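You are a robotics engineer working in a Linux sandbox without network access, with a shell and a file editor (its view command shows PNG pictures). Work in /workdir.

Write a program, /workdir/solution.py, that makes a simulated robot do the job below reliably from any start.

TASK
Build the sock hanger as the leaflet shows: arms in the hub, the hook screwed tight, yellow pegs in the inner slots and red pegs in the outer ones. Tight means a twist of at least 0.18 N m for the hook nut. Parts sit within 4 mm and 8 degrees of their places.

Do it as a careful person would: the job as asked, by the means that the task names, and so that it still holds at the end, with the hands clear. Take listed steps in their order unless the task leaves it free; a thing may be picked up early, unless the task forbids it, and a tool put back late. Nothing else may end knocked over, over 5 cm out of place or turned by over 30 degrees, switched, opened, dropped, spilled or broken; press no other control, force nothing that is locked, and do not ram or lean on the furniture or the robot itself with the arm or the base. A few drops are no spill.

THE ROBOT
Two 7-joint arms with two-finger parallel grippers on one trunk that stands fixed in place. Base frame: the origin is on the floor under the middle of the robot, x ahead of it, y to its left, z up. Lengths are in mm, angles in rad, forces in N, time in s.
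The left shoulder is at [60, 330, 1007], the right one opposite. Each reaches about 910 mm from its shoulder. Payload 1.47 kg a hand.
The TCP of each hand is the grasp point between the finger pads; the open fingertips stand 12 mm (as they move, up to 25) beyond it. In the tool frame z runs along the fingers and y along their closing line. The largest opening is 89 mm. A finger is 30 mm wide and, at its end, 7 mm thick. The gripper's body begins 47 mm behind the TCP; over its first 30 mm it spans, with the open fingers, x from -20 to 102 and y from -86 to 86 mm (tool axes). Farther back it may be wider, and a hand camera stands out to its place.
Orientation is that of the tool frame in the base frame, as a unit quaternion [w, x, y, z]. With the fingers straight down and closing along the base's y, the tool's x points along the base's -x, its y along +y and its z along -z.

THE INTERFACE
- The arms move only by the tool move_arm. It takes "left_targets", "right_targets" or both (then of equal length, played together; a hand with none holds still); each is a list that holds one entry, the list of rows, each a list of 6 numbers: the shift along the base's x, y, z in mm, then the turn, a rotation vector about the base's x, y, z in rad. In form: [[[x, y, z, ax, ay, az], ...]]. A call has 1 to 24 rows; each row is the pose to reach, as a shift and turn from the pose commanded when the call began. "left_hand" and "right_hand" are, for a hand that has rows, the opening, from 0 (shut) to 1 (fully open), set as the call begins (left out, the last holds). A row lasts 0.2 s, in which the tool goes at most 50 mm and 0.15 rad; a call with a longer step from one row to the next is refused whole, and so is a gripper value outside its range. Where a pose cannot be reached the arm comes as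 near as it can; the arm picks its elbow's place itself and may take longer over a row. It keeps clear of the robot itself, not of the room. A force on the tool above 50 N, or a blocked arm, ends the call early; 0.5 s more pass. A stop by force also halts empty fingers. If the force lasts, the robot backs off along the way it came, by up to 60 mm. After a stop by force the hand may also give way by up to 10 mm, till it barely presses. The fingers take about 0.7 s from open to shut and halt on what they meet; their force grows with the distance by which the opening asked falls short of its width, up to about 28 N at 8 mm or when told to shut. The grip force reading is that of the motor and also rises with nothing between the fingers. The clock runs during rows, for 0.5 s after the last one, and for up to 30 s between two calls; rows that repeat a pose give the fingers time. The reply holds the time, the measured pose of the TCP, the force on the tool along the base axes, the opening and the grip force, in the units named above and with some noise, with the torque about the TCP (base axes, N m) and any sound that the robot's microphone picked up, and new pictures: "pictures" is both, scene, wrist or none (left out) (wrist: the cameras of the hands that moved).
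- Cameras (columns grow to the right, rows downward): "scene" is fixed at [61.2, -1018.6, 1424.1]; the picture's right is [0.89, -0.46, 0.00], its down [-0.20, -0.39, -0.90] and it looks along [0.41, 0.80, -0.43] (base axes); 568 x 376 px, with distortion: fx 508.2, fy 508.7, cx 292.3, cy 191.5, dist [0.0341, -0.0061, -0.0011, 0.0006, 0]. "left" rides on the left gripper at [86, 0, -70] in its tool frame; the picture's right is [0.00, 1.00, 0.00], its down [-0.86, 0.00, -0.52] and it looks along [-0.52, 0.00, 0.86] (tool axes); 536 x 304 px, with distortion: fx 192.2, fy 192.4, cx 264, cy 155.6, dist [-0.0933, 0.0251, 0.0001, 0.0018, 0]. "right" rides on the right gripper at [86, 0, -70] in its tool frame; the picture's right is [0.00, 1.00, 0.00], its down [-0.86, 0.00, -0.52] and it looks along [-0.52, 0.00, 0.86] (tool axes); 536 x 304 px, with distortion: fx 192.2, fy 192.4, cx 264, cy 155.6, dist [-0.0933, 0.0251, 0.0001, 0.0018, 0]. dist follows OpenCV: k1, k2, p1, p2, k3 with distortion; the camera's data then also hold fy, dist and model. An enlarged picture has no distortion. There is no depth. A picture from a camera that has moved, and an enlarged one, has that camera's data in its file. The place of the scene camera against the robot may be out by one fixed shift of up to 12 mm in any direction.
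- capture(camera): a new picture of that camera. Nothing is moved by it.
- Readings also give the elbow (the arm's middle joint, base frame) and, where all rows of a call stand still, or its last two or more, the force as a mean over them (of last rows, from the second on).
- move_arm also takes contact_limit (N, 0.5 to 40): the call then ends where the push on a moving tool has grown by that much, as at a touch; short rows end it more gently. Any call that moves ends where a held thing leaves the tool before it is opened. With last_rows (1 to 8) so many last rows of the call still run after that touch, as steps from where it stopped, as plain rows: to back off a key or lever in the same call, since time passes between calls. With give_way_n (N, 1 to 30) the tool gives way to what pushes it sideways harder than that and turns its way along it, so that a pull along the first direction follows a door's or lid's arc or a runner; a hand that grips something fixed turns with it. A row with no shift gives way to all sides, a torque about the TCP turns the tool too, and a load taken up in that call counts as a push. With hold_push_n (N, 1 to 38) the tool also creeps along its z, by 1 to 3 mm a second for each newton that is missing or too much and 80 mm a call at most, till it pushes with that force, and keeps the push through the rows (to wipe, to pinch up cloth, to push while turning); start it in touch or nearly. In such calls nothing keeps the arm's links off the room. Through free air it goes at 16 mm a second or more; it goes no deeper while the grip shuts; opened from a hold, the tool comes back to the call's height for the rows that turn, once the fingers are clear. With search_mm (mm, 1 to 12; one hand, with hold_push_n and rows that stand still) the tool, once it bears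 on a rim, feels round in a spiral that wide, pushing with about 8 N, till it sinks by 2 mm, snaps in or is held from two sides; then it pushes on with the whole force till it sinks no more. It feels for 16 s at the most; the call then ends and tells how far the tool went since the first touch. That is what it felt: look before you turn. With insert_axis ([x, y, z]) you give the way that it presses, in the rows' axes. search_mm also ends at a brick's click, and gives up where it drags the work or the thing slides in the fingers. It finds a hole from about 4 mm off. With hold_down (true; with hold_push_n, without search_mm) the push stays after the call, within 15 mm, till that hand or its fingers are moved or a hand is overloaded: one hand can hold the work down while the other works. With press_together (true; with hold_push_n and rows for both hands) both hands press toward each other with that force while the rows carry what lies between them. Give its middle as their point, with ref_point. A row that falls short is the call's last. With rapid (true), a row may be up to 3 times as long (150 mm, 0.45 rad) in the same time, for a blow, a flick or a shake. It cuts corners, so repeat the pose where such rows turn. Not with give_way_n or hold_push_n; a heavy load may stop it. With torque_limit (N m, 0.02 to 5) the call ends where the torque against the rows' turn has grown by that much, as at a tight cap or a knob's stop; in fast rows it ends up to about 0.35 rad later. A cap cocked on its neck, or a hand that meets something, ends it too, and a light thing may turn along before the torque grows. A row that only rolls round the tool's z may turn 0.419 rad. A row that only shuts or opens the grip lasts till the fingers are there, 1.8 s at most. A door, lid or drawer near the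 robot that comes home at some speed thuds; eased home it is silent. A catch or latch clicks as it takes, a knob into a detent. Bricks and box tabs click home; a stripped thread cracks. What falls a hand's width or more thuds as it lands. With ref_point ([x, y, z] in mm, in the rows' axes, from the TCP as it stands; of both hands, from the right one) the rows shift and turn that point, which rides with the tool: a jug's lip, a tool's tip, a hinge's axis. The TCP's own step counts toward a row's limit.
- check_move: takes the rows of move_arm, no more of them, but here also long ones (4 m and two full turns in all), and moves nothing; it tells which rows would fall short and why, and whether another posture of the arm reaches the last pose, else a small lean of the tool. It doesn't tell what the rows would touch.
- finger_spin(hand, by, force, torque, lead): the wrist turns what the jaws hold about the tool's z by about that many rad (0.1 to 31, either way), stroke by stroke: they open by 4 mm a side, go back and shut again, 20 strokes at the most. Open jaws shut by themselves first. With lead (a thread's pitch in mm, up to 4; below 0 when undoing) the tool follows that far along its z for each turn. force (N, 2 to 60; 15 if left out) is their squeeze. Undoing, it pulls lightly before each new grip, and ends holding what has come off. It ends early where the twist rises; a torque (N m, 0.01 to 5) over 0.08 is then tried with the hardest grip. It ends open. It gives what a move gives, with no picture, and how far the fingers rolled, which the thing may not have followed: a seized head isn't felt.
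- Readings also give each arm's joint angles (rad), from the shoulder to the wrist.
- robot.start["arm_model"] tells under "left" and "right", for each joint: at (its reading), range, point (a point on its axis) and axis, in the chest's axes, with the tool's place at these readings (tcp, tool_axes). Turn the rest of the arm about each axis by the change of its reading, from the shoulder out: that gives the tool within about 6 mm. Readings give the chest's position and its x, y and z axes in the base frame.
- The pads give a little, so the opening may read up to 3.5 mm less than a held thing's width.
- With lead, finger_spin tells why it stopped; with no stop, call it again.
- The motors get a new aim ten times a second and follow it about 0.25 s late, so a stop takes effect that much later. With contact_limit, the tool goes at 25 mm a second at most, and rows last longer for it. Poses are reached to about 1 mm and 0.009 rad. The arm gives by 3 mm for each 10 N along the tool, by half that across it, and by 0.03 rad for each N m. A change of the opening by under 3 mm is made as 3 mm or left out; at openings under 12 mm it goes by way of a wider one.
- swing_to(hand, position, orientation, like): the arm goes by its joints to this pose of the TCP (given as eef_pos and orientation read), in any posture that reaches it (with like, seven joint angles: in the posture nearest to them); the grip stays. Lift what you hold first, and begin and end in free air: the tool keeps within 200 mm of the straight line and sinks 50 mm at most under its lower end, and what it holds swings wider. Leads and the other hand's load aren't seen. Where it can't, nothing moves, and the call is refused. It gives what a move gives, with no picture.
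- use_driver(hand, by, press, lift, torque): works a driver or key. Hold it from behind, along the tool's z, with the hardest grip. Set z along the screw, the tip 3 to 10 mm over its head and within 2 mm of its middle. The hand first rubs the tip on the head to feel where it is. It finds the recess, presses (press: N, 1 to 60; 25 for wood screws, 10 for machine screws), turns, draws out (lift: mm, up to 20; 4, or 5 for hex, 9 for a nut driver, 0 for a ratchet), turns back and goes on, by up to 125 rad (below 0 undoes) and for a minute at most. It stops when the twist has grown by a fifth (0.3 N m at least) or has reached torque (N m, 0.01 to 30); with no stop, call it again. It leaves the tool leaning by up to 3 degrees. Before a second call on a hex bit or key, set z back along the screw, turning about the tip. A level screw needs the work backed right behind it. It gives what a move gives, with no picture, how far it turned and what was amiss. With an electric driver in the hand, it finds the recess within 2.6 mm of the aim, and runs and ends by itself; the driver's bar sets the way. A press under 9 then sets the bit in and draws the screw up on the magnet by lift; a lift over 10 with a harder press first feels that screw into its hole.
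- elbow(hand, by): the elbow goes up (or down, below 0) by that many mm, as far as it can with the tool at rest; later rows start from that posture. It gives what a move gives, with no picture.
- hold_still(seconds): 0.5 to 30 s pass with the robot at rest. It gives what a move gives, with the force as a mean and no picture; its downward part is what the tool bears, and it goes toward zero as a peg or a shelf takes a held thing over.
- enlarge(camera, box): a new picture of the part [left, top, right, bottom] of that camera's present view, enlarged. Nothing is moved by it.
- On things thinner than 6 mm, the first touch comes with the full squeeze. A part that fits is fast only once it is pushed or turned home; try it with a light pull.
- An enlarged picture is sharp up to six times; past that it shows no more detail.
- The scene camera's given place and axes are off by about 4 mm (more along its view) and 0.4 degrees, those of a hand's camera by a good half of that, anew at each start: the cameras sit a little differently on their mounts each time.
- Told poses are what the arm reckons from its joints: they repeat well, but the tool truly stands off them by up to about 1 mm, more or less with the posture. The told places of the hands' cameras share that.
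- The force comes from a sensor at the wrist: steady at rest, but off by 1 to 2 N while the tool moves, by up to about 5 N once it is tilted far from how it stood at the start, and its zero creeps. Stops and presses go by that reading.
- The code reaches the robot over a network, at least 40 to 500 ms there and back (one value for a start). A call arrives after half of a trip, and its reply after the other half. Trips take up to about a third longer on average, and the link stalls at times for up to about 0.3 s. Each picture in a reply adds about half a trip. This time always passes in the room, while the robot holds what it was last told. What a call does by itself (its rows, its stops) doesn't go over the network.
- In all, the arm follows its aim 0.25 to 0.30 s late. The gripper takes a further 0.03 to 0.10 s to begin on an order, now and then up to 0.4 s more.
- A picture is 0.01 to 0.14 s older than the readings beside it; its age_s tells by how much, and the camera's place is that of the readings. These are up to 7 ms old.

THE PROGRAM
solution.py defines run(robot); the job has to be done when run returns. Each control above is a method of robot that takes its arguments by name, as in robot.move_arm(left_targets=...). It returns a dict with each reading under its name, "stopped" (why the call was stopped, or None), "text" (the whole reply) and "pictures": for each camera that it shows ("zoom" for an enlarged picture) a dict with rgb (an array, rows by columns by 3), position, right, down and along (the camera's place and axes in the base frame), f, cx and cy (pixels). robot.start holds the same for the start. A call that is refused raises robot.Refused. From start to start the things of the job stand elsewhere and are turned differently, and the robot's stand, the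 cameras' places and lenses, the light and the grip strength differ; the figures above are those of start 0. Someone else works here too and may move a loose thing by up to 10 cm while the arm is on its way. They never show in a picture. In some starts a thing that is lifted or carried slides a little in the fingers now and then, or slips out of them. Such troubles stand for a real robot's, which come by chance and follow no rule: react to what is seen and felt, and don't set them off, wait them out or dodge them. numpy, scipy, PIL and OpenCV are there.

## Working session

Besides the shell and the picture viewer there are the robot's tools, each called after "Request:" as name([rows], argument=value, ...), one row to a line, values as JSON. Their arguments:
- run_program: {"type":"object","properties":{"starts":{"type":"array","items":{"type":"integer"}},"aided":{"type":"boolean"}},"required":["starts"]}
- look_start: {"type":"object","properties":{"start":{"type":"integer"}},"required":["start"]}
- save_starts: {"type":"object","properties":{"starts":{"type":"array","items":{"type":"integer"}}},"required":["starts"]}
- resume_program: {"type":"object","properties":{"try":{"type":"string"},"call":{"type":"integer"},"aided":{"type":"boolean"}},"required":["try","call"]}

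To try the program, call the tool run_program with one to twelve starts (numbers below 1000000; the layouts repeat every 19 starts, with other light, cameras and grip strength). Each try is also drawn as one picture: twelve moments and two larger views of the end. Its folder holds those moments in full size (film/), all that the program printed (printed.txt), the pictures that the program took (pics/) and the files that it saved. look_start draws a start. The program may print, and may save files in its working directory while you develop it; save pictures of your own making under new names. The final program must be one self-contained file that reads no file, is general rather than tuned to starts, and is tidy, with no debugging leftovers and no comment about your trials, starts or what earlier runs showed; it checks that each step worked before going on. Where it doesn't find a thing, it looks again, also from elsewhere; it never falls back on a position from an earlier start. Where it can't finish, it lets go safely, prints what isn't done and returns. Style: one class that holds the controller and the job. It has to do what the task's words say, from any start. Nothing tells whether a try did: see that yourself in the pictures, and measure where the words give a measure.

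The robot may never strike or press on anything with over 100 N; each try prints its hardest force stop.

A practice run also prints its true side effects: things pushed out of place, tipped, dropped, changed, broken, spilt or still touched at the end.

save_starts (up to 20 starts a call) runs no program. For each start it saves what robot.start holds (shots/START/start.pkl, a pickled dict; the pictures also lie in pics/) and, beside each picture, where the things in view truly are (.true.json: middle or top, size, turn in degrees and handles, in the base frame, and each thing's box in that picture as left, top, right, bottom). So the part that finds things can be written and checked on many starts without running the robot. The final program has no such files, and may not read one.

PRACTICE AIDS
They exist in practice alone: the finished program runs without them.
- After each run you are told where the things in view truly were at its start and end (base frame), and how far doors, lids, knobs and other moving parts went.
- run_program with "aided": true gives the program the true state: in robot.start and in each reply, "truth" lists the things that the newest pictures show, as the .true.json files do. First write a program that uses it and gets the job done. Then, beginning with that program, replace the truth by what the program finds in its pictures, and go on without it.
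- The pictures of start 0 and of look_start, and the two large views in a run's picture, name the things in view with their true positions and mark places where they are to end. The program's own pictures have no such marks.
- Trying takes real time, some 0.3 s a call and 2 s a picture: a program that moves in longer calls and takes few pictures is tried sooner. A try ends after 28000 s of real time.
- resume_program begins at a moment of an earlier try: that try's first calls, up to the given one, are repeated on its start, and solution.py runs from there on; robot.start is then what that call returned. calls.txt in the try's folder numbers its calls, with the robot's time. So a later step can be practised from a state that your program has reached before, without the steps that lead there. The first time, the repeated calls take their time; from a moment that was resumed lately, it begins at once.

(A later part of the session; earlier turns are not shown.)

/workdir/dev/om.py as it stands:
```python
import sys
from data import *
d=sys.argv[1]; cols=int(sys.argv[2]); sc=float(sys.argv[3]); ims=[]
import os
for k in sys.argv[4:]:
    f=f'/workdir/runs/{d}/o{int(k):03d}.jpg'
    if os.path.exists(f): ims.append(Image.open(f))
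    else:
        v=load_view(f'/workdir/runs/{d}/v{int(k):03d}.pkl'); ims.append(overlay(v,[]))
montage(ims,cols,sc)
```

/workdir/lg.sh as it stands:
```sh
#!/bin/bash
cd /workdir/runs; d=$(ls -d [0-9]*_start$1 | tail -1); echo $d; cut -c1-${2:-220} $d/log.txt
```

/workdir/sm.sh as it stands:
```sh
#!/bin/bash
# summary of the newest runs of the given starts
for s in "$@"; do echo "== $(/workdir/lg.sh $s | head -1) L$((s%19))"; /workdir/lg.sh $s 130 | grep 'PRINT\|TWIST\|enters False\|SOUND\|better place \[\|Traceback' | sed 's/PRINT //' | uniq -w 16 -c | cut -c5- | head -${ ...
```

```bash
cd /workdir/dev; cat p2b_search.py; cat /tmp/t3.py
```

```text
# ---------------------------------------------------------------- searching

def ramp(value, low, high):
    return np.clip((value - low) / (high - low), 0, 1)


def tint(rgb, colour):
    """How surely each pixel has the colour, whatever the brightness."""
    red, green, blue = np.moveaxis(rgb + 0.01, -1, 0)
    cool, pale, lit = green / red, blue / green, ramp(red + green, 0.1, 0.2)
    if colour == "teal":
        return lit * ramp(cool, 1.15, 1.7) * ramp(pale, 0.6, 0.72) * ramp(pale, 1.3, 1.15)
    if colour == "red":
        return lit * ramp(cool, 0.56, 0.42)
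    if colour == "yellow":
        return lit * ramp(pale, 0.52, 0.4) * ramp(cool, 0.52, 0.62) * ramp(cool, 1.3, 1.15)
    return lit * ramp(cool * pale, 0.48, 0.62) * ramp(cool, 1.35, 1.2) * ramp(pale, 1.35, 1.2)


def coloured(view, body, pose, colour):
    """The share of the body's visible surface that has the colour."""
    centres = np.array([corners.mean(0) for corners in body.bodies])
    world = apply(pose, np.vstack([centres, 0.5 * (centres[0] + body.bodies[0])]))
    pixels = project(view, world)
    pixels = pixels[inside(view, pixels, 1) & unblocked(view, world)]
    return tint(sample(view.rgb, pixels[None]), colour).mean() if len(pixels) else 1.0


def edge_maps(view, colour):
    """For each direction, how clearly a pixel lies at an edge of the colour that faces that way."""
    if colour not in view.maps:
        plain = colour in ("white", None)
        image = view.image if plain else cv2.GaussianBlur(tint(view.rgb, colour), (0, 0), 0.7)
        dx, dy = (np.atleast_3d(cv2.Sobel(image, cv2.CV_32F, *order)) / 8 for order in ((1, 0), (0, 1)))
        doubled = np.square(dx + 1j * dy).sum(2)
        strength = np.sqrt(np.abs(doubled))
        crest = np.maximum(strength - cv2.GaussianBlur(strength, (0, 0), 2), 0) ** 2
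        crest /= crest + (0.12 * view.threshold if plain else 0.03) ** 2
        maps = []
        for k in range(BINS):
            aligned = np.maximum(np.cos(np.angle(doubled) - 2 * PI * k / BINS), 0) ** 3
            near = cv2.dilate((aligned * crest).astype(np.float32), np.ones((3, 3)))
            maps.append(cv2.GaussianBlur(near, (0, 0), 1) - 0.6 * cv2.GaussianBlur(near, (0, 0), 12))
        view.maps[colour] = np.pad(np.round(100 * np.array(maps)).astype(np.int8), [(0, 0)] + [(2 * SPAN,) * 2] * 2)
    return view.maps[colour]


def cast(view, pixel, point, normal):
    """Where a pixel's ray meets the plane through a point."""
    eye, ray = view.camera[:3, 3], view.camera[:3, :3] @ np.r_[(pixel - view.middle) / view.f, 1]
    return eye + ray * ((point - eye) @ normal) / (ray @ normal)


def slide(view, body, colour, pose, reach, normal=Z):
    """Slides a body's outline over the view, up to reach mm in a plane, to where it scores best."""
    centre = apply(pose, body.centre)
    span = int(min(reach * view.f / norm(centre - view.camera[:3, 3]) + 1, SPAN - 1))
    _, pixels, normals = visible_edges(view, body, pose, -span)
    if len(pixels) < 12:
        return Record(pose=pose, score=0.0, count=len(pixels))
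    bins = np.round(heading(normals.T) * BINS / PI).astype(int) % BINS
    columns, rows = (np.round(pixels).astype(int) + 2 * SPAN - span).T
    windows = np.lib.stride_tricks.sliding_window_view(edge_maps(view, colour), (2 * span + 1,) * 2, axis=(1, 2))
    sums = windows[bins, rows, columns].sum(0, dtype=np.int32)
    row, column = np.unravel_index(sums.argmax(), sums.shape)
    found = cast(view, project(view, centre) + (column - span, row - span), centre, normal)
    return Record(pose=shift(*(found - centre)) @ pose, score=sums.max() / 100 / (len(pixels) + 10), count=len(pixels))


def ranked(results):
    return sorted(results, key=lambda result: -result.score)


def slide_in_all(views, body, colour, pose, reach, normal, leeway):
    """Slides a body in each view and puts it where their rays meet, which may be about leeway mm off the plane."""
    centre = apply(pose, body.centre)
    results = [slide(view, body, colour, pose, reach, normal) for view in views]
    stiffness, pull = np.outer(normal, normal) / leeway ** 2, np.zeros(3)
    for view, result in zip(views, results):
        found = apply(result.pose, body.centre)
        ray = unit(found - view.camera[:3, 3])
        across = (np.eye(3) - np.outer(ray, ray)) / 1.5 ** 2
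        stiffness, pull = stiffness + across, pull + across @ (found - centre)
    return Record(pose=shift(*np.linalg.solve(stiffness, pull)) @ pose, score=sum(result.score for result in results))


def locate(views, body, colour, guesses, reach, spread, pivot=None, tries=3):
    """The best fit to close views, starting from guessed poses that may be off by reach mm.

    Without a pivot the guesses slide over the table; with one they are of a held part and slide across the view.
    """
    centre = apply(guesses[0], body.centre)
    small = [reduced(view, centre) for view in views]
    normal = Z if pivot is None else unit(centre - views[0].camera[:3, 3])
    slid = ranked(slide_in_all(small, body, colour, guess, reach, normal, spread[2]) for guess in guesses)
    results = []
    for guess in guesses[:1] + [rough.pose for rough in slid[:tries]]:
        pose = fit(body, guess, small, (5, 3.5, 2.5, 2), spread, pivot).pose
        results.append(fit(body, pose, views, (5, 3, 2, 2), spread, pivot))
    return ranked(results)[0]


def resting(body, rotation, lift=BOARD / 2):
    """The pose of a turned body that lies over the origin."""
    centred = rotation @ shift(*-body.centre)
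    return shift(z=lift - apply(centred, body.corners)[:, 2].min()) @ centred


def spun(poses, step, low=0, high=360):
    return [turn(z=np.radians(yaw)) @ pose for pose in poses for yaw in np.arange(low, high, step)]


def blank(mask, view, pose, body):
    """Wipes a body, and a little round it, out of a view's mask."""
    hull = cv2.convexHull(project(view, apply(pose, body.corners)).clip(-5000, 5000).round().astype(np.int32))
    cv2.fillConvexPoly(mask, hull, 0)
    cv2.polylines(mask, [hull], True, 0, 5)


def sightings(view, body, colour, rests, table):
    """Where a view from above seems to show a body in one of its rests: at its colour, or if white anywhere."""
    def best_at(place, reach):
        return ranked(slide(view, body, colour, shift(*place[:2], table) @ rest, reach) for rest in rests)[0]

    if colour == "white":
        rough = ranked(best_at(place, 58) for place in PLACES if abs(place[1] - view.camera[1, 3]) < 130)
        return [best_at(apply(result.pose, body.centre), 20) for result in rough[:3]]
    mask, found = tint(view.rgb, colour), []
    height = Z * (table + apply(rests[0], body.centre)[2])
    for _ in range(25):
        _, peak, _, pixel = cv2.minMaxLoc(cv2.GaussianBlur(mask, (0, 0), 3))
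        if peak < 0.6:
            break
        place = cast(view, np.array(pixel), height, Z)
        cv2.circle(mask, pixel, 10, 0, -1)
        if unblocked(view, place[None])[0]:
            found.append(best_at(place, body.radius))
            if found[-1].score > 0.3:
                blank(mask, view, found[-1].pose, body)
    return found


def search(views, body, colour, rests, table):
    """The sightings of all views, best first, each scored by all the views that show its place."""
    results = []
    for seen in (seen for view in views for seen in sightings(view, body, colour, rests, table)):
        centre = apply(seen.pose, body.centre)
        showing = [view for view in views if inside(view, project(view, centre), 18) and unblocked(view, centre[None])[0]]
        scores = [slide(view, body, colour, seen.pose, 5).score * (0.5 + coloured(view, body, seen.pose, colour) / 2)
                  for view in showing]
        results.append(Record(pose=seen.pose, centre=centre, score=sum(scores) / (len(scores) + 0.2)))
    distinct = []
    for result in ranked(results):
        if all(norm(result.centre - other.centre) > 22 for other in distinct):
            distinct.append(result)
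    return distinct


def blobs(views, colour, known, table):
    """The middles of the spaces, at any height, that several views show in the colour, known bodies left aside."""
    grid = np.moveaxis(np.mgrid[240:860:6, -520:780:6, 8:190:6], 0, -1) + table * Z
    points, votes, counts = grid.reshape(len(grid), -1, 3), 0, 0
    for view in views:
        mask, pixels = tint(view.rgb, colour), project(view, points)
        for pose, body in known:
            blank(mask, view, pose, body)
        shown = inside(view, pixels, 0)
        votes, counts = votes + shown * sample(cv2.GaussianBlur(mask, (0, 0), 1.5), pixels), counts + shown
    labels, count = ndimage.label((votes > np.maximum(1.5, 0.62 * counts)).reshape(grid.shape[:3]))
    return [grid[labels == k].mean(0) for k in range(1, count + 1) if (labels == k).sum() >= 25]


def bare_table(views, points):
    """How surely the views, above their fingers, show the table's wood at each point: a row a view, nan if unseen."""
    rows = []
    for view in views:
        red, green, blue = np.moveaxis(cv2.GaussianBlur(view.rgb, (0, 0), 1) + 0.01, -1, 0)
        warm = (red > 0.25) & (green > 0.55 * red) & (green < 0.95 * red)
        ratio = blue / red / np.percentile((blue / red)[warm], 25)
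        wood = ramp(ratio, 1.25, 1.12) * ramp(ratio, 0.7, 0.8) * ramp(red, 0.1, 0.2)
        pixels = project(view, points)
        shown = inside(view, pixels, 0) & (pixels[..., 1] < 0.62 * view.size[1])
        rows.append(np.where(shown, sample(wood.astype(np.float32), pixels), np.nan))
    return np.array(rows)


def find_leaflet(views, table):
    """The pose of the leaflet whose face hides the table while wood shows round it."""
    def on_face(ups, sides):
        return np.array([(150 * up, 210 * side, 6 + 262 * up) for up in ups for side in sides])

    face = np.vstack([on_face((0.05, 0.3, 0.6), np.linspace(-0.94, 0.94, 9)), on_face((0.15, 0.45), (-0.94, 0.94))])
    rim = np.vstack([on_face((0.05, 0.15, 0.3, 0.45), (-1.07, 1.07)), line((-14, -210, 0), (-14, 210, 0), 14)[:, :3]])
    poses = np.array([shift(x, y, table) @ turn(z=yaw) for x in range(500, 1000, 12) for y in range(-150, 450, 15)
                      for yaw in np.arange(-0.28, 0.3, 0.07)])
    shares = []
    for points in (face, rim):
        wood = bare_table(views, np.einsum("nij,kj->nki", poses[:, :3, :3], points) + poses[:, None, :3, 3])
        shares.append(np.nansum(wood, (0, 2)) / (np.isfinite(wood).sum((0, 2)) + 5))
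    scores = shares[1] - 2 * shares[0]
    return Record(pose=poses[scores.argmax()], score=scores.max())


# ---------------------------------------------------------------- the parts

def pinches(point, closing, approach, width, depth, cost=0.0, leans=(0.0,)):
    """Grasps in a part's frame: the pads close on both sides of a point and reach depth beyond it."""
    grasps = []
    for side, lean in product((1, -1), leans):
        aside = 12 * np.sin(lean)
        level = frame(point, np.cross(side * closing, approach), side * closing, approach)
        pose = level @ shift(z=depth - (12 - abs(aside)) * abs(np.sin(lean))) @ turn(y=lean)
        grasps.append(Record(pose=pose @ shift(aside, 0, -fingertip(width)), width=width, cost=cost + 2 * abs(lean)))
    return grasps


def arm_grasps():
    grasps = []
    for x in (38, 52, 81, 102):
        cost = abs(x - 50) / 30
        above = pinches((x, 0, 0), Y, -Z, 21.9, 10, cost, (0, 0.35, -0.35, 0.7, -0.7))
        for grasp in above:
            grasp.cost += 2.5 * (grasp.pose[0, 0] > 0)    # the camera should look down on the head
        grasps += above + pinches((x, 0, -11.8), Y, Z, 21.9, 8.5, 0.0, (0, 0.4, -0.4))
        for s in (1, -1):
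            grasps += pinches((max(x, 45), 11 * s, -5.9), Z, -s * Y, 11.8, 15, 0.0, (0, 0.4, -0.4))
    return grasps


def peg_grasps():
    grasps = pinches((0, 0, 0), Y, -Z, 16, 9, 0.0, (0, 0.3, -0.3, 0.6, -0.6))
    grasps += pinches((0, 0, 0), X, -Z, 24, 9, 2.5, (0, 0.3, -0.3))
    for s in (1, -1):
        grasps += pinches((0, 5.5 * s, -52), X, -s * Y, 13.8, 8.5, 0.0, (0, 0.4, -0.4))
        grasps += pinches((6.9 * s, 0, -52), Y, -s * X, 11.1, 9.5, 0.0, (0, 0.4, -0.4))
    return grasps


def nut_grasps():
    grasps = pinches((0, 0, RING), Y, -Z, 8, 19)
    for s in (1, -1):
        grasps += pinches((0, 0, RING), Y, s * X, 8, 4, 1.0, (0, 0.4, -0.4))
    for roll in np.arange(12) * PI / 6:
        across, inwards = turn(z=roll)[:3, :2].T
        grasps += pinches((0, 0, 2), across, inwards, 54, 12, 0.0, (0, 0.35, -0.35))
    return grasps


def hub_grasps():
    crown = [grasp for across in (X, Y) for grasp in pinches((0, 0, 0), across, -Z, 55.9, 14, 0, (0, 0.3, -0.3))]
    return crown + [grasp for across in (X, Y) for grasp in pinches((0, 0, STUD), across, -Z, 8, 9, 3, (0, 0.3))]


def stands(body, pose):
    """Whether it is a peg that stands upright, as in its rack."""
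    return body is PEG and pose[2, 2] > 0.97


def new_part(kind, pose):
    """The note on a part; rack is the piece of rack that is taken to be there as long as the part seems to be."""
    return Record(kind=kind, shape=kind.shape, pose=pose, setbacks=0, rack=None)


def peg_kind(colour):
    lying = [resting(PEG, turn(x=PI / 2 + 0.04)), resting(PEG, turn(y=PI / 2 + 0.11))]
    return Record(name=colour + " peg", shape=PEG, colour=colour, grasps=peg_grasps(), entry=PEG_LENGTH - PEG_HEAD,
                  lift=PEG_LENGTH + 22, sure=0.53,
                  rests=spun([resting(PEG, LEVEL, BOARD)], 12, 0, 180), falls=spun(lying, 10),
                  flips=spun([LEVEL, about(PEG.centre, turn(x=PI))], 30, 0, 180), symmetry=spun([LEVEL], 180))


# A kind of part: its looks and grasps, how far over its place it enters and is carried, how it usually rests and may
# have fallen, the turns that look alike from afar, and the turns in which it fits its place.
LEVEL = np.eye(4)
BACK = shift(z=-60)
UPSIDE_DOWN = about((0, 0, -5.9), turn(x=PI))
WOBBLES = [turn(0, *tilt) for tilt in product((0, -0.1, 0.1), repeat=2)]
JIGGLES = [turn(*angles) for angles in product((-0.3, -0.15, 0, 0.15, 0.3), repeat=3)]
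TUMBLES = [turn(*angles) for angles in Rotation.random(2500, 0).as_rotvec()]
SEATS = spun([shift(ARM_SEAT)], 90)
ARMS = Record(name="arm", shape=ARM, colour="teal", grasps=arm_grasps(), entry=20.0, lift=55.0, sure=0.6,
              rests=spun([resting(ARM, turn(x=roll)) for roll in (0, PI / 2)], 6), falls=[],
              flips=[about((71.5, 0, -5.9), turn(z=yaw) @ turn(x=k * PI / 8)) for yaw in (0, PI) for k in range(16)],
              symmetry=[LEVEL])
HOOK = Record(name="hook nut", shape=NUT, colour="white", grasps=nut_grasps(), entry=STUD - THREAD, lift=70.0, sure=0.58,
              rests=spun([resting(NUT, turn(y=-PI / 2))]
                         + [resting(NUT, turn(y=-1.9) @ turn(z=s * PI / 2), 2) for s in (1, -1)], 9),
              falls=spun([resting(NUT, turn(y=PI / 2)), resting(NUT, LEVEL)], 12),
              flips=spun([LEVEL], 45), symmetry=spun([LEVEL], 60, 0, 180))
YELLOW, RED = peg_kind("yellow"), peg_kind("red")
HUBS = Record(name="hub", shape=HUB, colour="white", grasps=hub_grasps(), lift=3.0,
              rests=spun([resting(HUB, LEVEL, 0)], 10, 0, 90))
STEPS = ARMS, HOOK, YELLOW, RED
COUNTS = {kind.name: 1 if kind is HOOK else len(SEATS) for kind in STEPS}
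PARTS = sum(COUNTS.values())
PLACES = list(product(range(310, 830, 100), range(-500, 760, 100)))
import sys,re,os; sys.path.insert(0,'/workdir/dev')
from data import *
# replay every inspect of the given runs with the new search
def center_pose(j,kind,vs):
    best=None
    for p in j.loose(kind):
        e=sum(norm(project(v,apply(p.pose,p.shape.centre))-v.size/2)/v.size[1] for v in vs)
        if best is None or e<best[0]: best=(e,p)
    return best[1]
KC={'teal':ARMS,'white':HOOK,'yellow':YELLOW,'red':RED}
for run in sys.argv[1:]:
    R=f'/workdir/runs/{run}/'; call=None; seen={}; order=[]
    for l in open(R+'log.txt'):
        m=re.match(r'STEP call (\d+)',l)
        if m: call=int(m[1])
        m=re.match(r'\s+loc inspect (\S+) v\[(.*?)\] s=(\S+)',l)
        if m:
            k=(call,m[1],m[2]); seen[k]=max(seen.get(k,0),float(m[3]))
    out=[]
    for (call,col,vn),old in list(seen.items())[:22]:
        j=job(run,call); vs=[load_view(R+f'v{int(n):03d}.pkl') for n in vn.split(',')]
        for v in vs: v.grippers=list(v.blinds)
        part=center_pose(j,KC[col],vs); j.views_of=lambda *a:vs
        sc=[]; sp=j.identify
        def spot(*a,**k):
            r=sp(*a,**k); sc.append(r.score); return r
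        j.identify=spot; t=time.time(); ok=j.inspect(part)
        out.append(f"{col[0]}{vn.split(',')[0]}:{old:.2f}>{max(sc):.2f}{'' if ok else 'X'}"+('' if col in('teal','white') or part.pose[2,2]>.98 or not ok else f'!tilt{part.pose[2,2]:.2f}@{apply(part.pose,PEG.centre).round().astype(int).tolist()}'))
    print(run,' '.join(out),f'{time.time()-t:.1f}s',flush=True)
```

```bash
cd /workdir; N=14 ./sm.sh 35 49; ./lg.sh 35 150 | grep -n -B12 -A8 'INJECTED' | grep -v 'audit' | head -70
```

```text
== 024_start35 L16
  1 INJECTED DROP arm source [549.62 360.92 826.18] [ 5.9   9.18 -0.58]
  1 Setback 1: the arm has slipped out of the fingers
  1 INJECTED DROP arm source [520.89 326.32 821.8 ] [93.32 -0.19 -0.  ]
  1 Setback 2: the arm has slipped out of the fingers
  1 INJECTED DROP arm way [526.47 291.96 911.27] [-158.83    5.18    2.06]
  1     SOUND 323 heard: thud
  1 Setback 3: the arm has slipped out of the fingers
  1 Setback 4: the fingers did not close well on the arm
  1 INJECTED DROP arm hover [530.99 139.02 899.5 ] [-69.58   0.21   0.18]
  1 Setback 5: the arm has slipped out of the fingers
  1 Setback 6: the arm is no longer where it was
  1 Setback 7: the arm is no longer where it was
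  1 Setback 8: the arm is no longer where it was
  1 Setback 9: the arm has to be taken afresh
== 024_start49 L11
  1 INJECTED DROP arm hover [556.8  117.68 897.97] [59.41  0.01 -0.01]
  1 Setback 1: the arm has slipped out of the fingers
  1 INJECTED DROP arm source [431.66 552.27 823.36] [-9.56  4.02 -0.26]
  1 Setback 2: the arm has slipped out of the fingers
  1 INJECTED DROP hook nut source [528.65 -54.2  843.66] [ -97.1   -89.07 -158.96]
  1 Setback 3: the hook nut has slipped out of the fingers
  1 better place [551.24 103.82 843.64] [36.18  0.    0.  ] [8.32]
  1 Setback 4: there is no way to bring the hook nut to its place
  1 INJECTED DROP hook nut source [521.19 -22.11 817.52] [100.5   11.83   2.65]
  1 Setback 5: the hook nut has slipped out of the fingers
  1 Setback 6: the hook nut has to be looked for
  1 Setback 7: the hook nut has to be looked for
  1 Setback 8: the hook nut has to be looked for
  1 Setback 9: the hook nut has to be looked for
6-calib right [ 0.08  0.48 -0.1 ] [-0.17  0.09 -0.15]
7-SURVEY 20s table 740.8 [('hub', 526, 150, 799), ('arm', 517, 386, 755), ('arm', 367, 517, 755), ('arm', 607, 366, 755), ('arm', 333, 352, 755), ('yel'
8-STEP call 75 t 103.3 mounted 0 hub [526.29 149.6  844.77] [20.07  0.    0.  ]
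9-better place None [0.42]
10-  hub now [526.29 149.6  844.77] [20.07  0.    0.  ]
11-    loc inspect teal v[26, 27] s=0.92 n=329 d=[2.3 1.1 0.8] [-0.3  3.2 -0.1]
12-    loc inspect teal v[26, 27] s=0.92 n=329 d=[-0. -0. -0.] [ 0. -0.  0.]
13-  plan arm [('left', [52.0, 0.0, 15.0], [0.0, 0.0, -1.0], 0.5, 0.0), ('left', [52.0, 0.0, 15.0], [0.0, 0.0, -1.0], 2.6, 0.0)] 0.2s call 84
14-    loc seize teal v[28] s=0.85 n=155 d=[-0.3 -0.3  0.1] [-0.4  0.2  0. ]
15-    loc seize teal v[29] s=0.87 n=133 d=[0.3 0.7 0.1] [-0.2  0.1  0. ]
16-    loc check_load teal v[30] s=0.86 n=133 d=[-0.2  0.1 -0.4] [-0.1 -0.1 -0. ]
17-    loc check_load teal v[30] s=0.79 n=126 d=[-0.  0.  0.] [-0.  0. -0.]
18:PRINT INJECTED DROP arm source [549.62 360.92 826.18] [ 5.9   9.18 -0.58]
19-  plan arm [('left', [52.0, -0.0, 15.0], [-0.0, 0.0, -1.0], 0.0, 0.0), ('left', [52.0, -0.0, 15.0], [-0.0, 0.0, -1.0], 0.0, 0.0)] 0.2s call 96
20-PRINT Setback 1: the arm has slipped out of the fingers
21-STOCK call 98
22-    loc view_hanger None v[31] s=0.90 n=265 d=[0.2 0.4 0.1] [ 0.1 -0.1 -0. ]
--
53-    loc sight None v[55] s=0.92 n=101 d=[0.9 0.5 0.3] [ 0.  -0.  -0.1]
54-    loc sight None v[56] s=0.92 n=216 d=[-0.3 -0.1  0.3] [ 0.1 -0.1  0. ]
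55-    loc confirm teal v[57] s=0.84 n=130 d=[-0.5  0.3  0.9] [-1.  2.  0.]
56-  MOUNTED arm [-0.36  0.43  0.92] [ 0.01  2.25 -0.21]
57-STEP call 173 t 275.4 mounted 1 hub [527.15 150.16 844.77] [20.1  0.   0. ]
58-    loc inspect teal v[58, 59] s=0.90 n=321 d=[-2.3 -0.6  3.1] [ 0.   0.1 -2.7]
59-    loc inspect teal v[58, 59] s=0.90 n=322 d=[-0.  0.  0.] [-0. -0.  0.]
60-  plan arm [('left', [52.0, 0.0, 15.0], [0.0, 0.0, -1.0], 0.0, 0.0), ('left', [52.0, 0.0, 15.0], [0.0, 0.0, -1.0], 0.1, 0.0)] 0.1s call 179
61-    loc seize teal v[60] s=0.89 n=147 d=[-0.2  0.5 -0.5] [ 0.2 -0.2 -0. ]
62-    loc seize teal v[61] s=0.81 n=127 d=[-0.3  0.   0.5] [-0.1 -0.1 -0. ]
63-    loc check_load teal v[62] s=0.81 n=127 d=[ 0.1  0.1 -0.4] [0.1 0.2 0.1]
64-    loc check_load teal v[62] s=0.70 n=121 d=[-0.1  0.4 -0.5] [ 0.1  0.1 -0. ]
65:PRINT INJECTED DROP arm source [520.89 326.32 821.8 ] [93.32 -0.19 -0.  ]
66-  plan arm [('left', [52.0, 0.0, 15.0], [-0.0, -0.0, -1.0], 0.0, 0.0), ('left', [52.0, 0.0, 15.0], [-0.0, -0.0, -1.0], 0.0, 0.0)] 0.1s call 191
67-PRINT Setback 2: the arm has slipped out of the fingers
68-STOCK call 193
69-    loc view_hanger None v[63, 64] s=0.83 n=764 d=[-0.1  0.2 -0.7] [ 0.1 -0.   0. ]
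--
117-    loc sight None v[97] s=0.73 n=331 d=[0.6 0.9 0.3] [0.1 0.  0.2]
118-    loc sight None v[98] s=0.76 n=342 d=[-0.2 -0.2  0. ] [ 0.1 -0.  -0.1]
119-    loc confirm teal v[99] s=0.77 n=122 d=[-1.1 -0.1 -1.6] [ 0.5 -1.  -0.4]
120-  MOUNTED arm [ 1.09 -0.25 -1.6 ] [-0.42  1.09 -0.17]
121-STEP call 301 t 473.4 mounted 3 hub [528.56 149.79 844.77] [20.49  0.    0.  ]
122-    loc inspect teal v[100, 101] s=0.88 n=335 d=[ 2.6 -2.2  0.1] [-1.6 -1.1 -2.7]
123-    loc inspect teal v[100, 101] s=0.88 n=335 d=[-0. -0.  0.] [ 0. -0. -0.]
124-  plan arm [('left', [52.0, 0.0, 15.0], [0.0, 0.0, -1.0], 0.8, 0.0), ('left', [52.0, 0.0, 15.0], [0.0, 0.0, -1.0], 0.1, 0.0)] 0.1s call 310
125-    loc seize teal v[102] s=0.88 n=145 d=[-0.2 -0.6 -1.6] [-0.4  0.3 -0. ]
126-    loc seize teal v[103] s=0.80 n=127 d=[ 0.1 -0.4  0.8] [0.4 0.  0. ]
127-    loc check_load teal v[104] s=0.83 n=127 d=[-0.1 -0.  -0.4] [-0.1  0.3  0.1]
128-    loc check_load teal v[104] s=0.72 n=119 d=[-0.3 -0.1 -0.6] [ 0.2  0.3 -0. ]
129:PRINT INJECTED DROP arm way [526.47 291.96 911.27] [-158.83    5.18    2.06]
130-    SOUND 323 heard: thud
131-  plan arm [('left', [52.0, -0.0, 14.0], [-0.0, 0.0, -1.0], 0.0, 0.0), ('left', [52.0, -0.0, 14.0], [-0.0, 0.0, -1.0], 0.0, 0.0)] 0.0s call 324
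132-PRINT Setback 3: the arm has slipped out of the fingers
133-STOCK call 326
134-    loc view_hanger None v[105, 106] s=0.85 n=1352 d=[-0.8  1.  -0.8] [ 0.1 -0.1 -0.2]
--
172-    loc check_load teal v[132] s=0.78 n=118 d=[-0.1  0.  -1. ] [-0.2  0.3  0.1]
173-    loc check_load teal v[132] s=0.76 n=121 d=[0.  0.1 0.3] [ 0.4 -0.1  0.1]
174-  plan arm [('left', [102.0, -0.0, -31.0], [-0.0, 0.0, 1.0], 0.0, 0.0), ('right', [52.0, 0.0, 15.0], [0.0, 0.0, -1.0], 1.0, 0.0), ('right', [52.0, 0.0
175-    loc check_load teal v[133] s=0.77 n=114 d=[-0.   0.3 -0.1] [ 0.2 -0.  -0.1]
176-    loc check_load teal v[133] s=0.71 n=121 d=[ 0.1  0.5 -0.3] [-0.2  0.3  0.2]
177-    loc seize teal v[134] s=0.73 n=144 d=[ 0.6  1.8 -0.1] [0.7 0.4 0.7]
178-    loc seize teal v[135] s=0.69 n=127 d=[-0.1 -0.3 -0.2] [ 0.5 -0.   0. ]
179-    loc check_load teal v[136] s=0.71 n=127 d=[-0.2  0.3 -0.2] [0.1 0.1 0. ]
180-    loc check_load teal v[136] s=0.60 n=121 d=[-0.7  1.   0.1] [ 0.3 -0.1  0.4]
181-  plan arm [('right', [51.0, -1.0, 15.0], [0.0, 0.0, -1.0], 0.0, 0.0), ('right', [51.0, -1.0, 15.0], [0.0, 0.0, -1.0], 0.0, 0.0)] 0.0s call 434
182-    loc check_load teal v[137] s=0.76 n=128 d=[-0.3  0.1 -0. ] [ 0.  -0.2  0.1]
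183-    loc check_load teal v[137] s=0.64 n=118 d=[ 0.2 -0.4 -0.5] [-0.  -0.2  0. ]
184:PRINT INJECTED DROP arm hover [530.99 139.02 899.5 ] [-69.58   0.21   0.18]
185-PRINT Setback 5: the arm has slipped out of the fingers
186-STOCK call 440
```

```bash
cd /workdir; ./lg.sh 35 170 | sed -n '186,262p' | grep -v 'audit\|view_hanger'; echo; ./lg.sh 49 170 | grep -A50 'INJECTED DROP hook nut source .521' | grep -v 'audit\|view_hanger' | head -40
```

```text
STOCK call 440
    loc inspect teal v[140, 141] s=0.30 n=264 d=[11.8 -5.6 25.9] [2.8 6.8 2.2]
    loc inspect teal v[140, 141] s=0.42 n=178 d=[-30.6  24.4   4. ] [-6.6 -1.8 -0.1]
    loc inspect teal v[140, 141] s=0.46 n=178 d=[-6.   7.6 -1.4] [ 1.4 -1.   0.4]
    loc inspect teal v[140, 141] s=0.48 n=223 d=[ 8.1 -0.6 13.7] [-2.  -5.2  3.1]
    loc inspect teal v[140, 141] s=0.59 n=190 d=[-5.9 -1.9 -1.2] [-0.6  1.1  0.3]
    loc inspect teal v[140, 141] s=0.60 n=189 d=[-0.  -0.1  0.1] [-0.  0. -0.]
STEP call 456 t 729.4 mounted 3 hub [527.63 151.27 844.77] [20.19  0.    0.  ]
    loc inspect teal v[142, 143] s=0.40 n=179 d=[-17.4  26.7  -8.2] [-3.7 -3.4  0.8]
    loc inspect teal v[142, 143] s=0.50 n=309 d=[-25.8   2.   -8. ] [ 3.5 -4.9 -3.1]
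    loc inspect teal v[142, 143] s=0.54 n=261 d=[ -4.2   5.6 -12.4] [-8.1  5.   0.9]
    loc inspect teal v[142, 143] s=0.62 n=82 d=[-0.3  0.8 -1.2] [-0.2  0.4  0.6]
    loc inspect teal v[142, 143] s=0.67 n=78 d=[ 0.2 -0.1  0.3] [-1.1 -0.1  0.2]
    loc inspect teal v[142, 143] s=0.64 n=82 d=[-0.1  0.2  0.3] [-3.7 -1.9 -0.4]
  plan arm [('left', [52.0, 0.0, 15.0], [0.0, 0.0, -1.0], 0.0, 0.0), ('left', [52.0, 0.0, 15.0], [0.0, 0.0, -1.0], 0.1, 0.0)] 0.1s call 462
    loc seize teal v[144] s=0.59 n=45 d=[-0.4  1.5 -0.2] [-0.  -0.1 -1. ]
    loc seize teal v[145] s=0.51 n=61 d=[-0.6  1.3  0.3] [-1.4 -0.9 -0.6]
    loc check_load teal v[146] s=0.39 n=135 d=[-0.9 -0.7  1.9] [ 0.1 -0.4 -0.4]
    loc check_load teal v[146] s=0.42 n=97 d=[-0.9 -2.   1.4] [-1.  -1.9  0.9]
    loc check_load teal v[146] s=0.43 n=132 d=[ 0.3  0.2 -1.8] [-0.1 -2.5 -0.3]
  plan arm [('left', [53.0, -1.0, 12.0], [-0.0, 0.0, -1.0], 0.0, 0.0), ('left', [53.0, -1.0, 12.0], [-0.0, 0.0, -1.0], 0.0, 0.0)] 0.1s call 472
    loc check_load teal v[147] s=0.36 n=135 d=[ 0.1 -0.2 -1. ] [-1.1 -0.3 -0. ]
    loc check_load teal v[147] s=0.47 n=70 d=[-0.8  0.3  0.7] [2.  2.  0.6]
    loc check_load teal v[147] s=0.38 n=70 d=[-0.7  1.6  0.2] [-1.2  0.9 -0.1]
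  plan arm [('left', [45.0, -1.0, 11.0], [0.5, 0.1, -0.9], 0.0, 0.0), ('left', [45.0, -1.0, 11.0], [0.5, 0.1, -0.9], 0.8, 2.3)] 0.0s call 475
    loc check_load teal v[148] s=0.53 n=75 d=[ 0.1 -0.1 -0.1] [-0.4  0.5  0.5]
    loc check_load teal v[148] s=0.82 n=51 d=[ 1.5 -0.7  1.6] [-0.1  2.   0.6]
    loc check_load teal v[148] s=0.54 n=20 d=[-0.1  0.4  1.2] [ 0.9  0.5 -0.1]
  plan arm [('left', [39.0, -2.0, 10.0], [0.7, 0.1, -0.7], 0.0, 0.0), ('right', [112.0, 0.0, 17.0], [-0.6, 0.0, -0.8], 0.8, 0.0), ('right', [112.0, 0.0, 17.0], [-0.6, 0.0
    loc check_load teal v[149] s=0.76 n=51 d=[-0.  -0.7 -0. ] [-0.   0.2  0.1]
    loc check_load teal v[149] s=0.53 n=20 d=[-0.  -0.1 -1.1] [-0.4  0.3  0. ]
    loc seize teal v[150] s=0.24 n=144 d=[1.5 9.  3.7] [ 0.2 -0.2 -1.2]
PRINT Setback 6: the arm is no longer where it was
STOCK call 485
SURVEY 10s table 740.8 [('hub', 528, 152, 799), ('yel', 458, -155, 785), ('yel', 445, -257, 785), ('yel', 378, -196, 785), ('yel', 384, -148, 785), ('red', 451, -208, 785
STEP call 533 t 873.2 mounted 2 hub [528.46 151.54 844.77] [19.32  0.    0.  ]
  plan arm [('left', [38.0, -2.0, 10.0], [0.7, 0.1, -0.7], 0.0, 0.0), ('right', [112.0, 0.0, 17.0], [-0.6, 0.0, -0.8], 0.8, 0.0), ('right', [112.0, 0.0, 17.0], [-0.6, 0.0
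    loc check_load teal v[166] s=0.77 n=51 d=[-0.2  0.3  0. ] [-0.1 -0.2  0.1]
    loc check_load teal v[166] s=0.49 n=20 d=[ 0.   0.6 -0.8] [-0.7  0.4 -0.3]
    loc seize teal v[167] s=0.19 n=143 d=[-0.4  8.   3. ] [-0.  -0.2  0.4]
PRINT Setback 7: the arm is no longer where it was
STOCK call 543
STEP call 552 t 910.2 mounted 2 hub [528.32 151.35 844.77] [19.32  0.    0.  ]
  plan arm [('left', [38.0, -2.0, 10.0], [0.7, 0.1, -0.7], 0.0, 0.0), ('right', [112.0, 0.0, 17.0], [-0.6, 0.0, -0.8], 0.8, 0.0), ('right', [112.0, 0.0, 17.0], [-0.6, 0.0
    loc check_load teal v[170] s=0.67 n=51 d=[-0.   0.2  0. ] [-0.  -0.2 -0. ]
    loc check_load teal v[170] s=0.53 n=20 d=[-0.1 -0.2 -1.2] [-1.4  0.3 -0.1]
    loc seize teal v[171] s=0.18 n=144 d=[0.5 7.6 3. ] [-0.1 -0.5 -0.1]
PRINT Setback 8: the arm is no longer where it was
STOCK call 562
STEP call 571 t 942.3 mounted 2 hub [528.58 151.28 844.77] [19.35  0.    0.  ]
    stop 574 stopped in row 11 (left hand): the force on the tool changed by as much as was asked; the commanded 
PRINT Setback 9: the arm has to be taken afresh
STOCK call 576

PRINT INJECTED DROP hook nut source [521.19 -22.11 817.52] [100.5   11.83   2.65]
  plan hook nut [('left', [0.0, 0.0, 63.0], [-0.0, 0.0, -1.0], 0.0, 0.0), ('left', [0.0, 0.0, 63.0], [-0.0, 0.0, -1.0], 0.0, 0.0)] 0.0s call 478
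PRINT Setback 5: the hook nut has slipped out of the fingers
STOCK call 480
    loc inspect white v[142, 143] s=0.36 n=137 d=[  4.3   3.2 -28.4] [-1.7 -0.6 -0.5]
    loc inspect white v[142, 143] s=0.40 n=84 d=[  7.9   0.6 -35.5] [5.9 6.  3.9]
    loc inspect white v[142, 143] s=0.48 n=53 d=[ -1.7  -0.5 -17.8] [-0.2 -3.6  2.3]
    loc inspect white v[142, 143] s=0.53 n=58 d=[ 0.9 -0.9 -0.6] [-0.5 -0.3  1.3]
    loc inspect white v[142, 143] s=0.48 n=98 d=[ 0.3 -5.8 18.7] [ 1.1 -1.6 -0.6]
    loc inspect white v[142, 143] s=0.46 n=61 d=[-0.1 -0.3  1.6] [ 0.4 -0.   0. ]
SURVEY 24s table 739.6 [('hub', 556, 106, 798), ('yel', 439, -228, 784), ('yel', 365, -178, 784), ('yel', 441, -128, 784), ('yel', 367, -128, 784), ('red', 441, -178, 784
STEP call 528 t 878.2 mounted 4 hub [556.08 105.95 843.64] [35.28  0.    0.  ]
    loc inspect white v[157, 158] s=0.57 n=200 d=[-0.7  4.3  0.9] [-2.9  0.9  0.5]
    loc inspect white v[157, 158] s=0.42 n=197 d=[3.4 0.8 5.9] [ 1.8  0.8 -3.1]
    loc inspect white v[157, 158] s=0.57 n=201 d=[-0.9  3.3 -4.8] [-5.3 -4.1  2.2]
    loc inspect white v[157, 158] s=0.57 n=200 d=[ 0.  -0.  -0.1] [ 0.1 -0.  -0.1]
    loc inspect white v[157, 158] s=0.58 n=200 d=[ 0. -0.  0.] [-0.  0.  0.]
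    loc inspect white v[157, 158] s=0.57 n=201 d=[-0.  0.  0.] [-0.1  0.   0.1]
PRINT Setback 6: the hook nut has to be looked for
STOCK call 537
SURVEY 22s table 739.6 [('hub', 556, 106, 798), ('yel', 439, -228, 784), ('yel', 365, -178, 784), ('yel', 441, -128, 784), ('yel', 367, -128, 784), ('red', 441, -178, 784
STEP call 581 t 983.1 mounted 4 hub [556.05 105.94 843.64] [35.25  0.    0.  ]
    loc inspect white v[174, 175] s=0.38 n=145 d=[-12.2   3.8  -2.8] [-1.8 -4.2 -5.7]
    loc inspect white v[174, 175] s=0.30 n=156 d=[-11.1  14.7  -3.9] [ 2.1 -0.6  1.2]
    loc inspect white v[174, 175] s=0.34 n=138 d=[ -5.1   4.7 -11.5] [-0.4 -0.1  0.2]
    loc inspect white v[174, 175] s=0.35 n=119 d=[-1.  -0.7 -3. ] [ 2.  -0.3 -0.7]
    loc inspect white v[174, 175] s=0.38 n=115 d=[-2.6 -4.7 -8. ] [-0.7 -0.8 -0.4]
    loc inspect white v[174, 175] s=0.42 n=138 d=[ 3.4 -1.2 -6.9] [ -5.2 -12.1   4.1]
PRINT Setback 7: the hook nut has to be looked for
STOCK call 589
SURVEY 19s table 739.6 [('hub', 556, 106, 798), ('yel', 439, -228, 784), ('yel', 365, -178, 784), ('yel', 441, -128, 784), ('yel', 367, -128, 784), ('red', 441, -178, 784
STEP call 628 t 1076.7 mounted 4 hub [556.1  105.87 843.64] [35.27  0.    0.  ]
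    loc inspect white v[189, 190] s=0.28 n=252 d=[ 7.4 -0.6  3. ] [-1.1 -1.3  1. ]
```

```bash
cd /workdir/dev; python om.py 024_start35 3 0.55 140 141 142 143 144 145 146 147 148; cp /tmp/m.png /tmp/m1.png;  python om.py 024_start49 2 0.55 142 143 157 158
```

```text
(no output)
```

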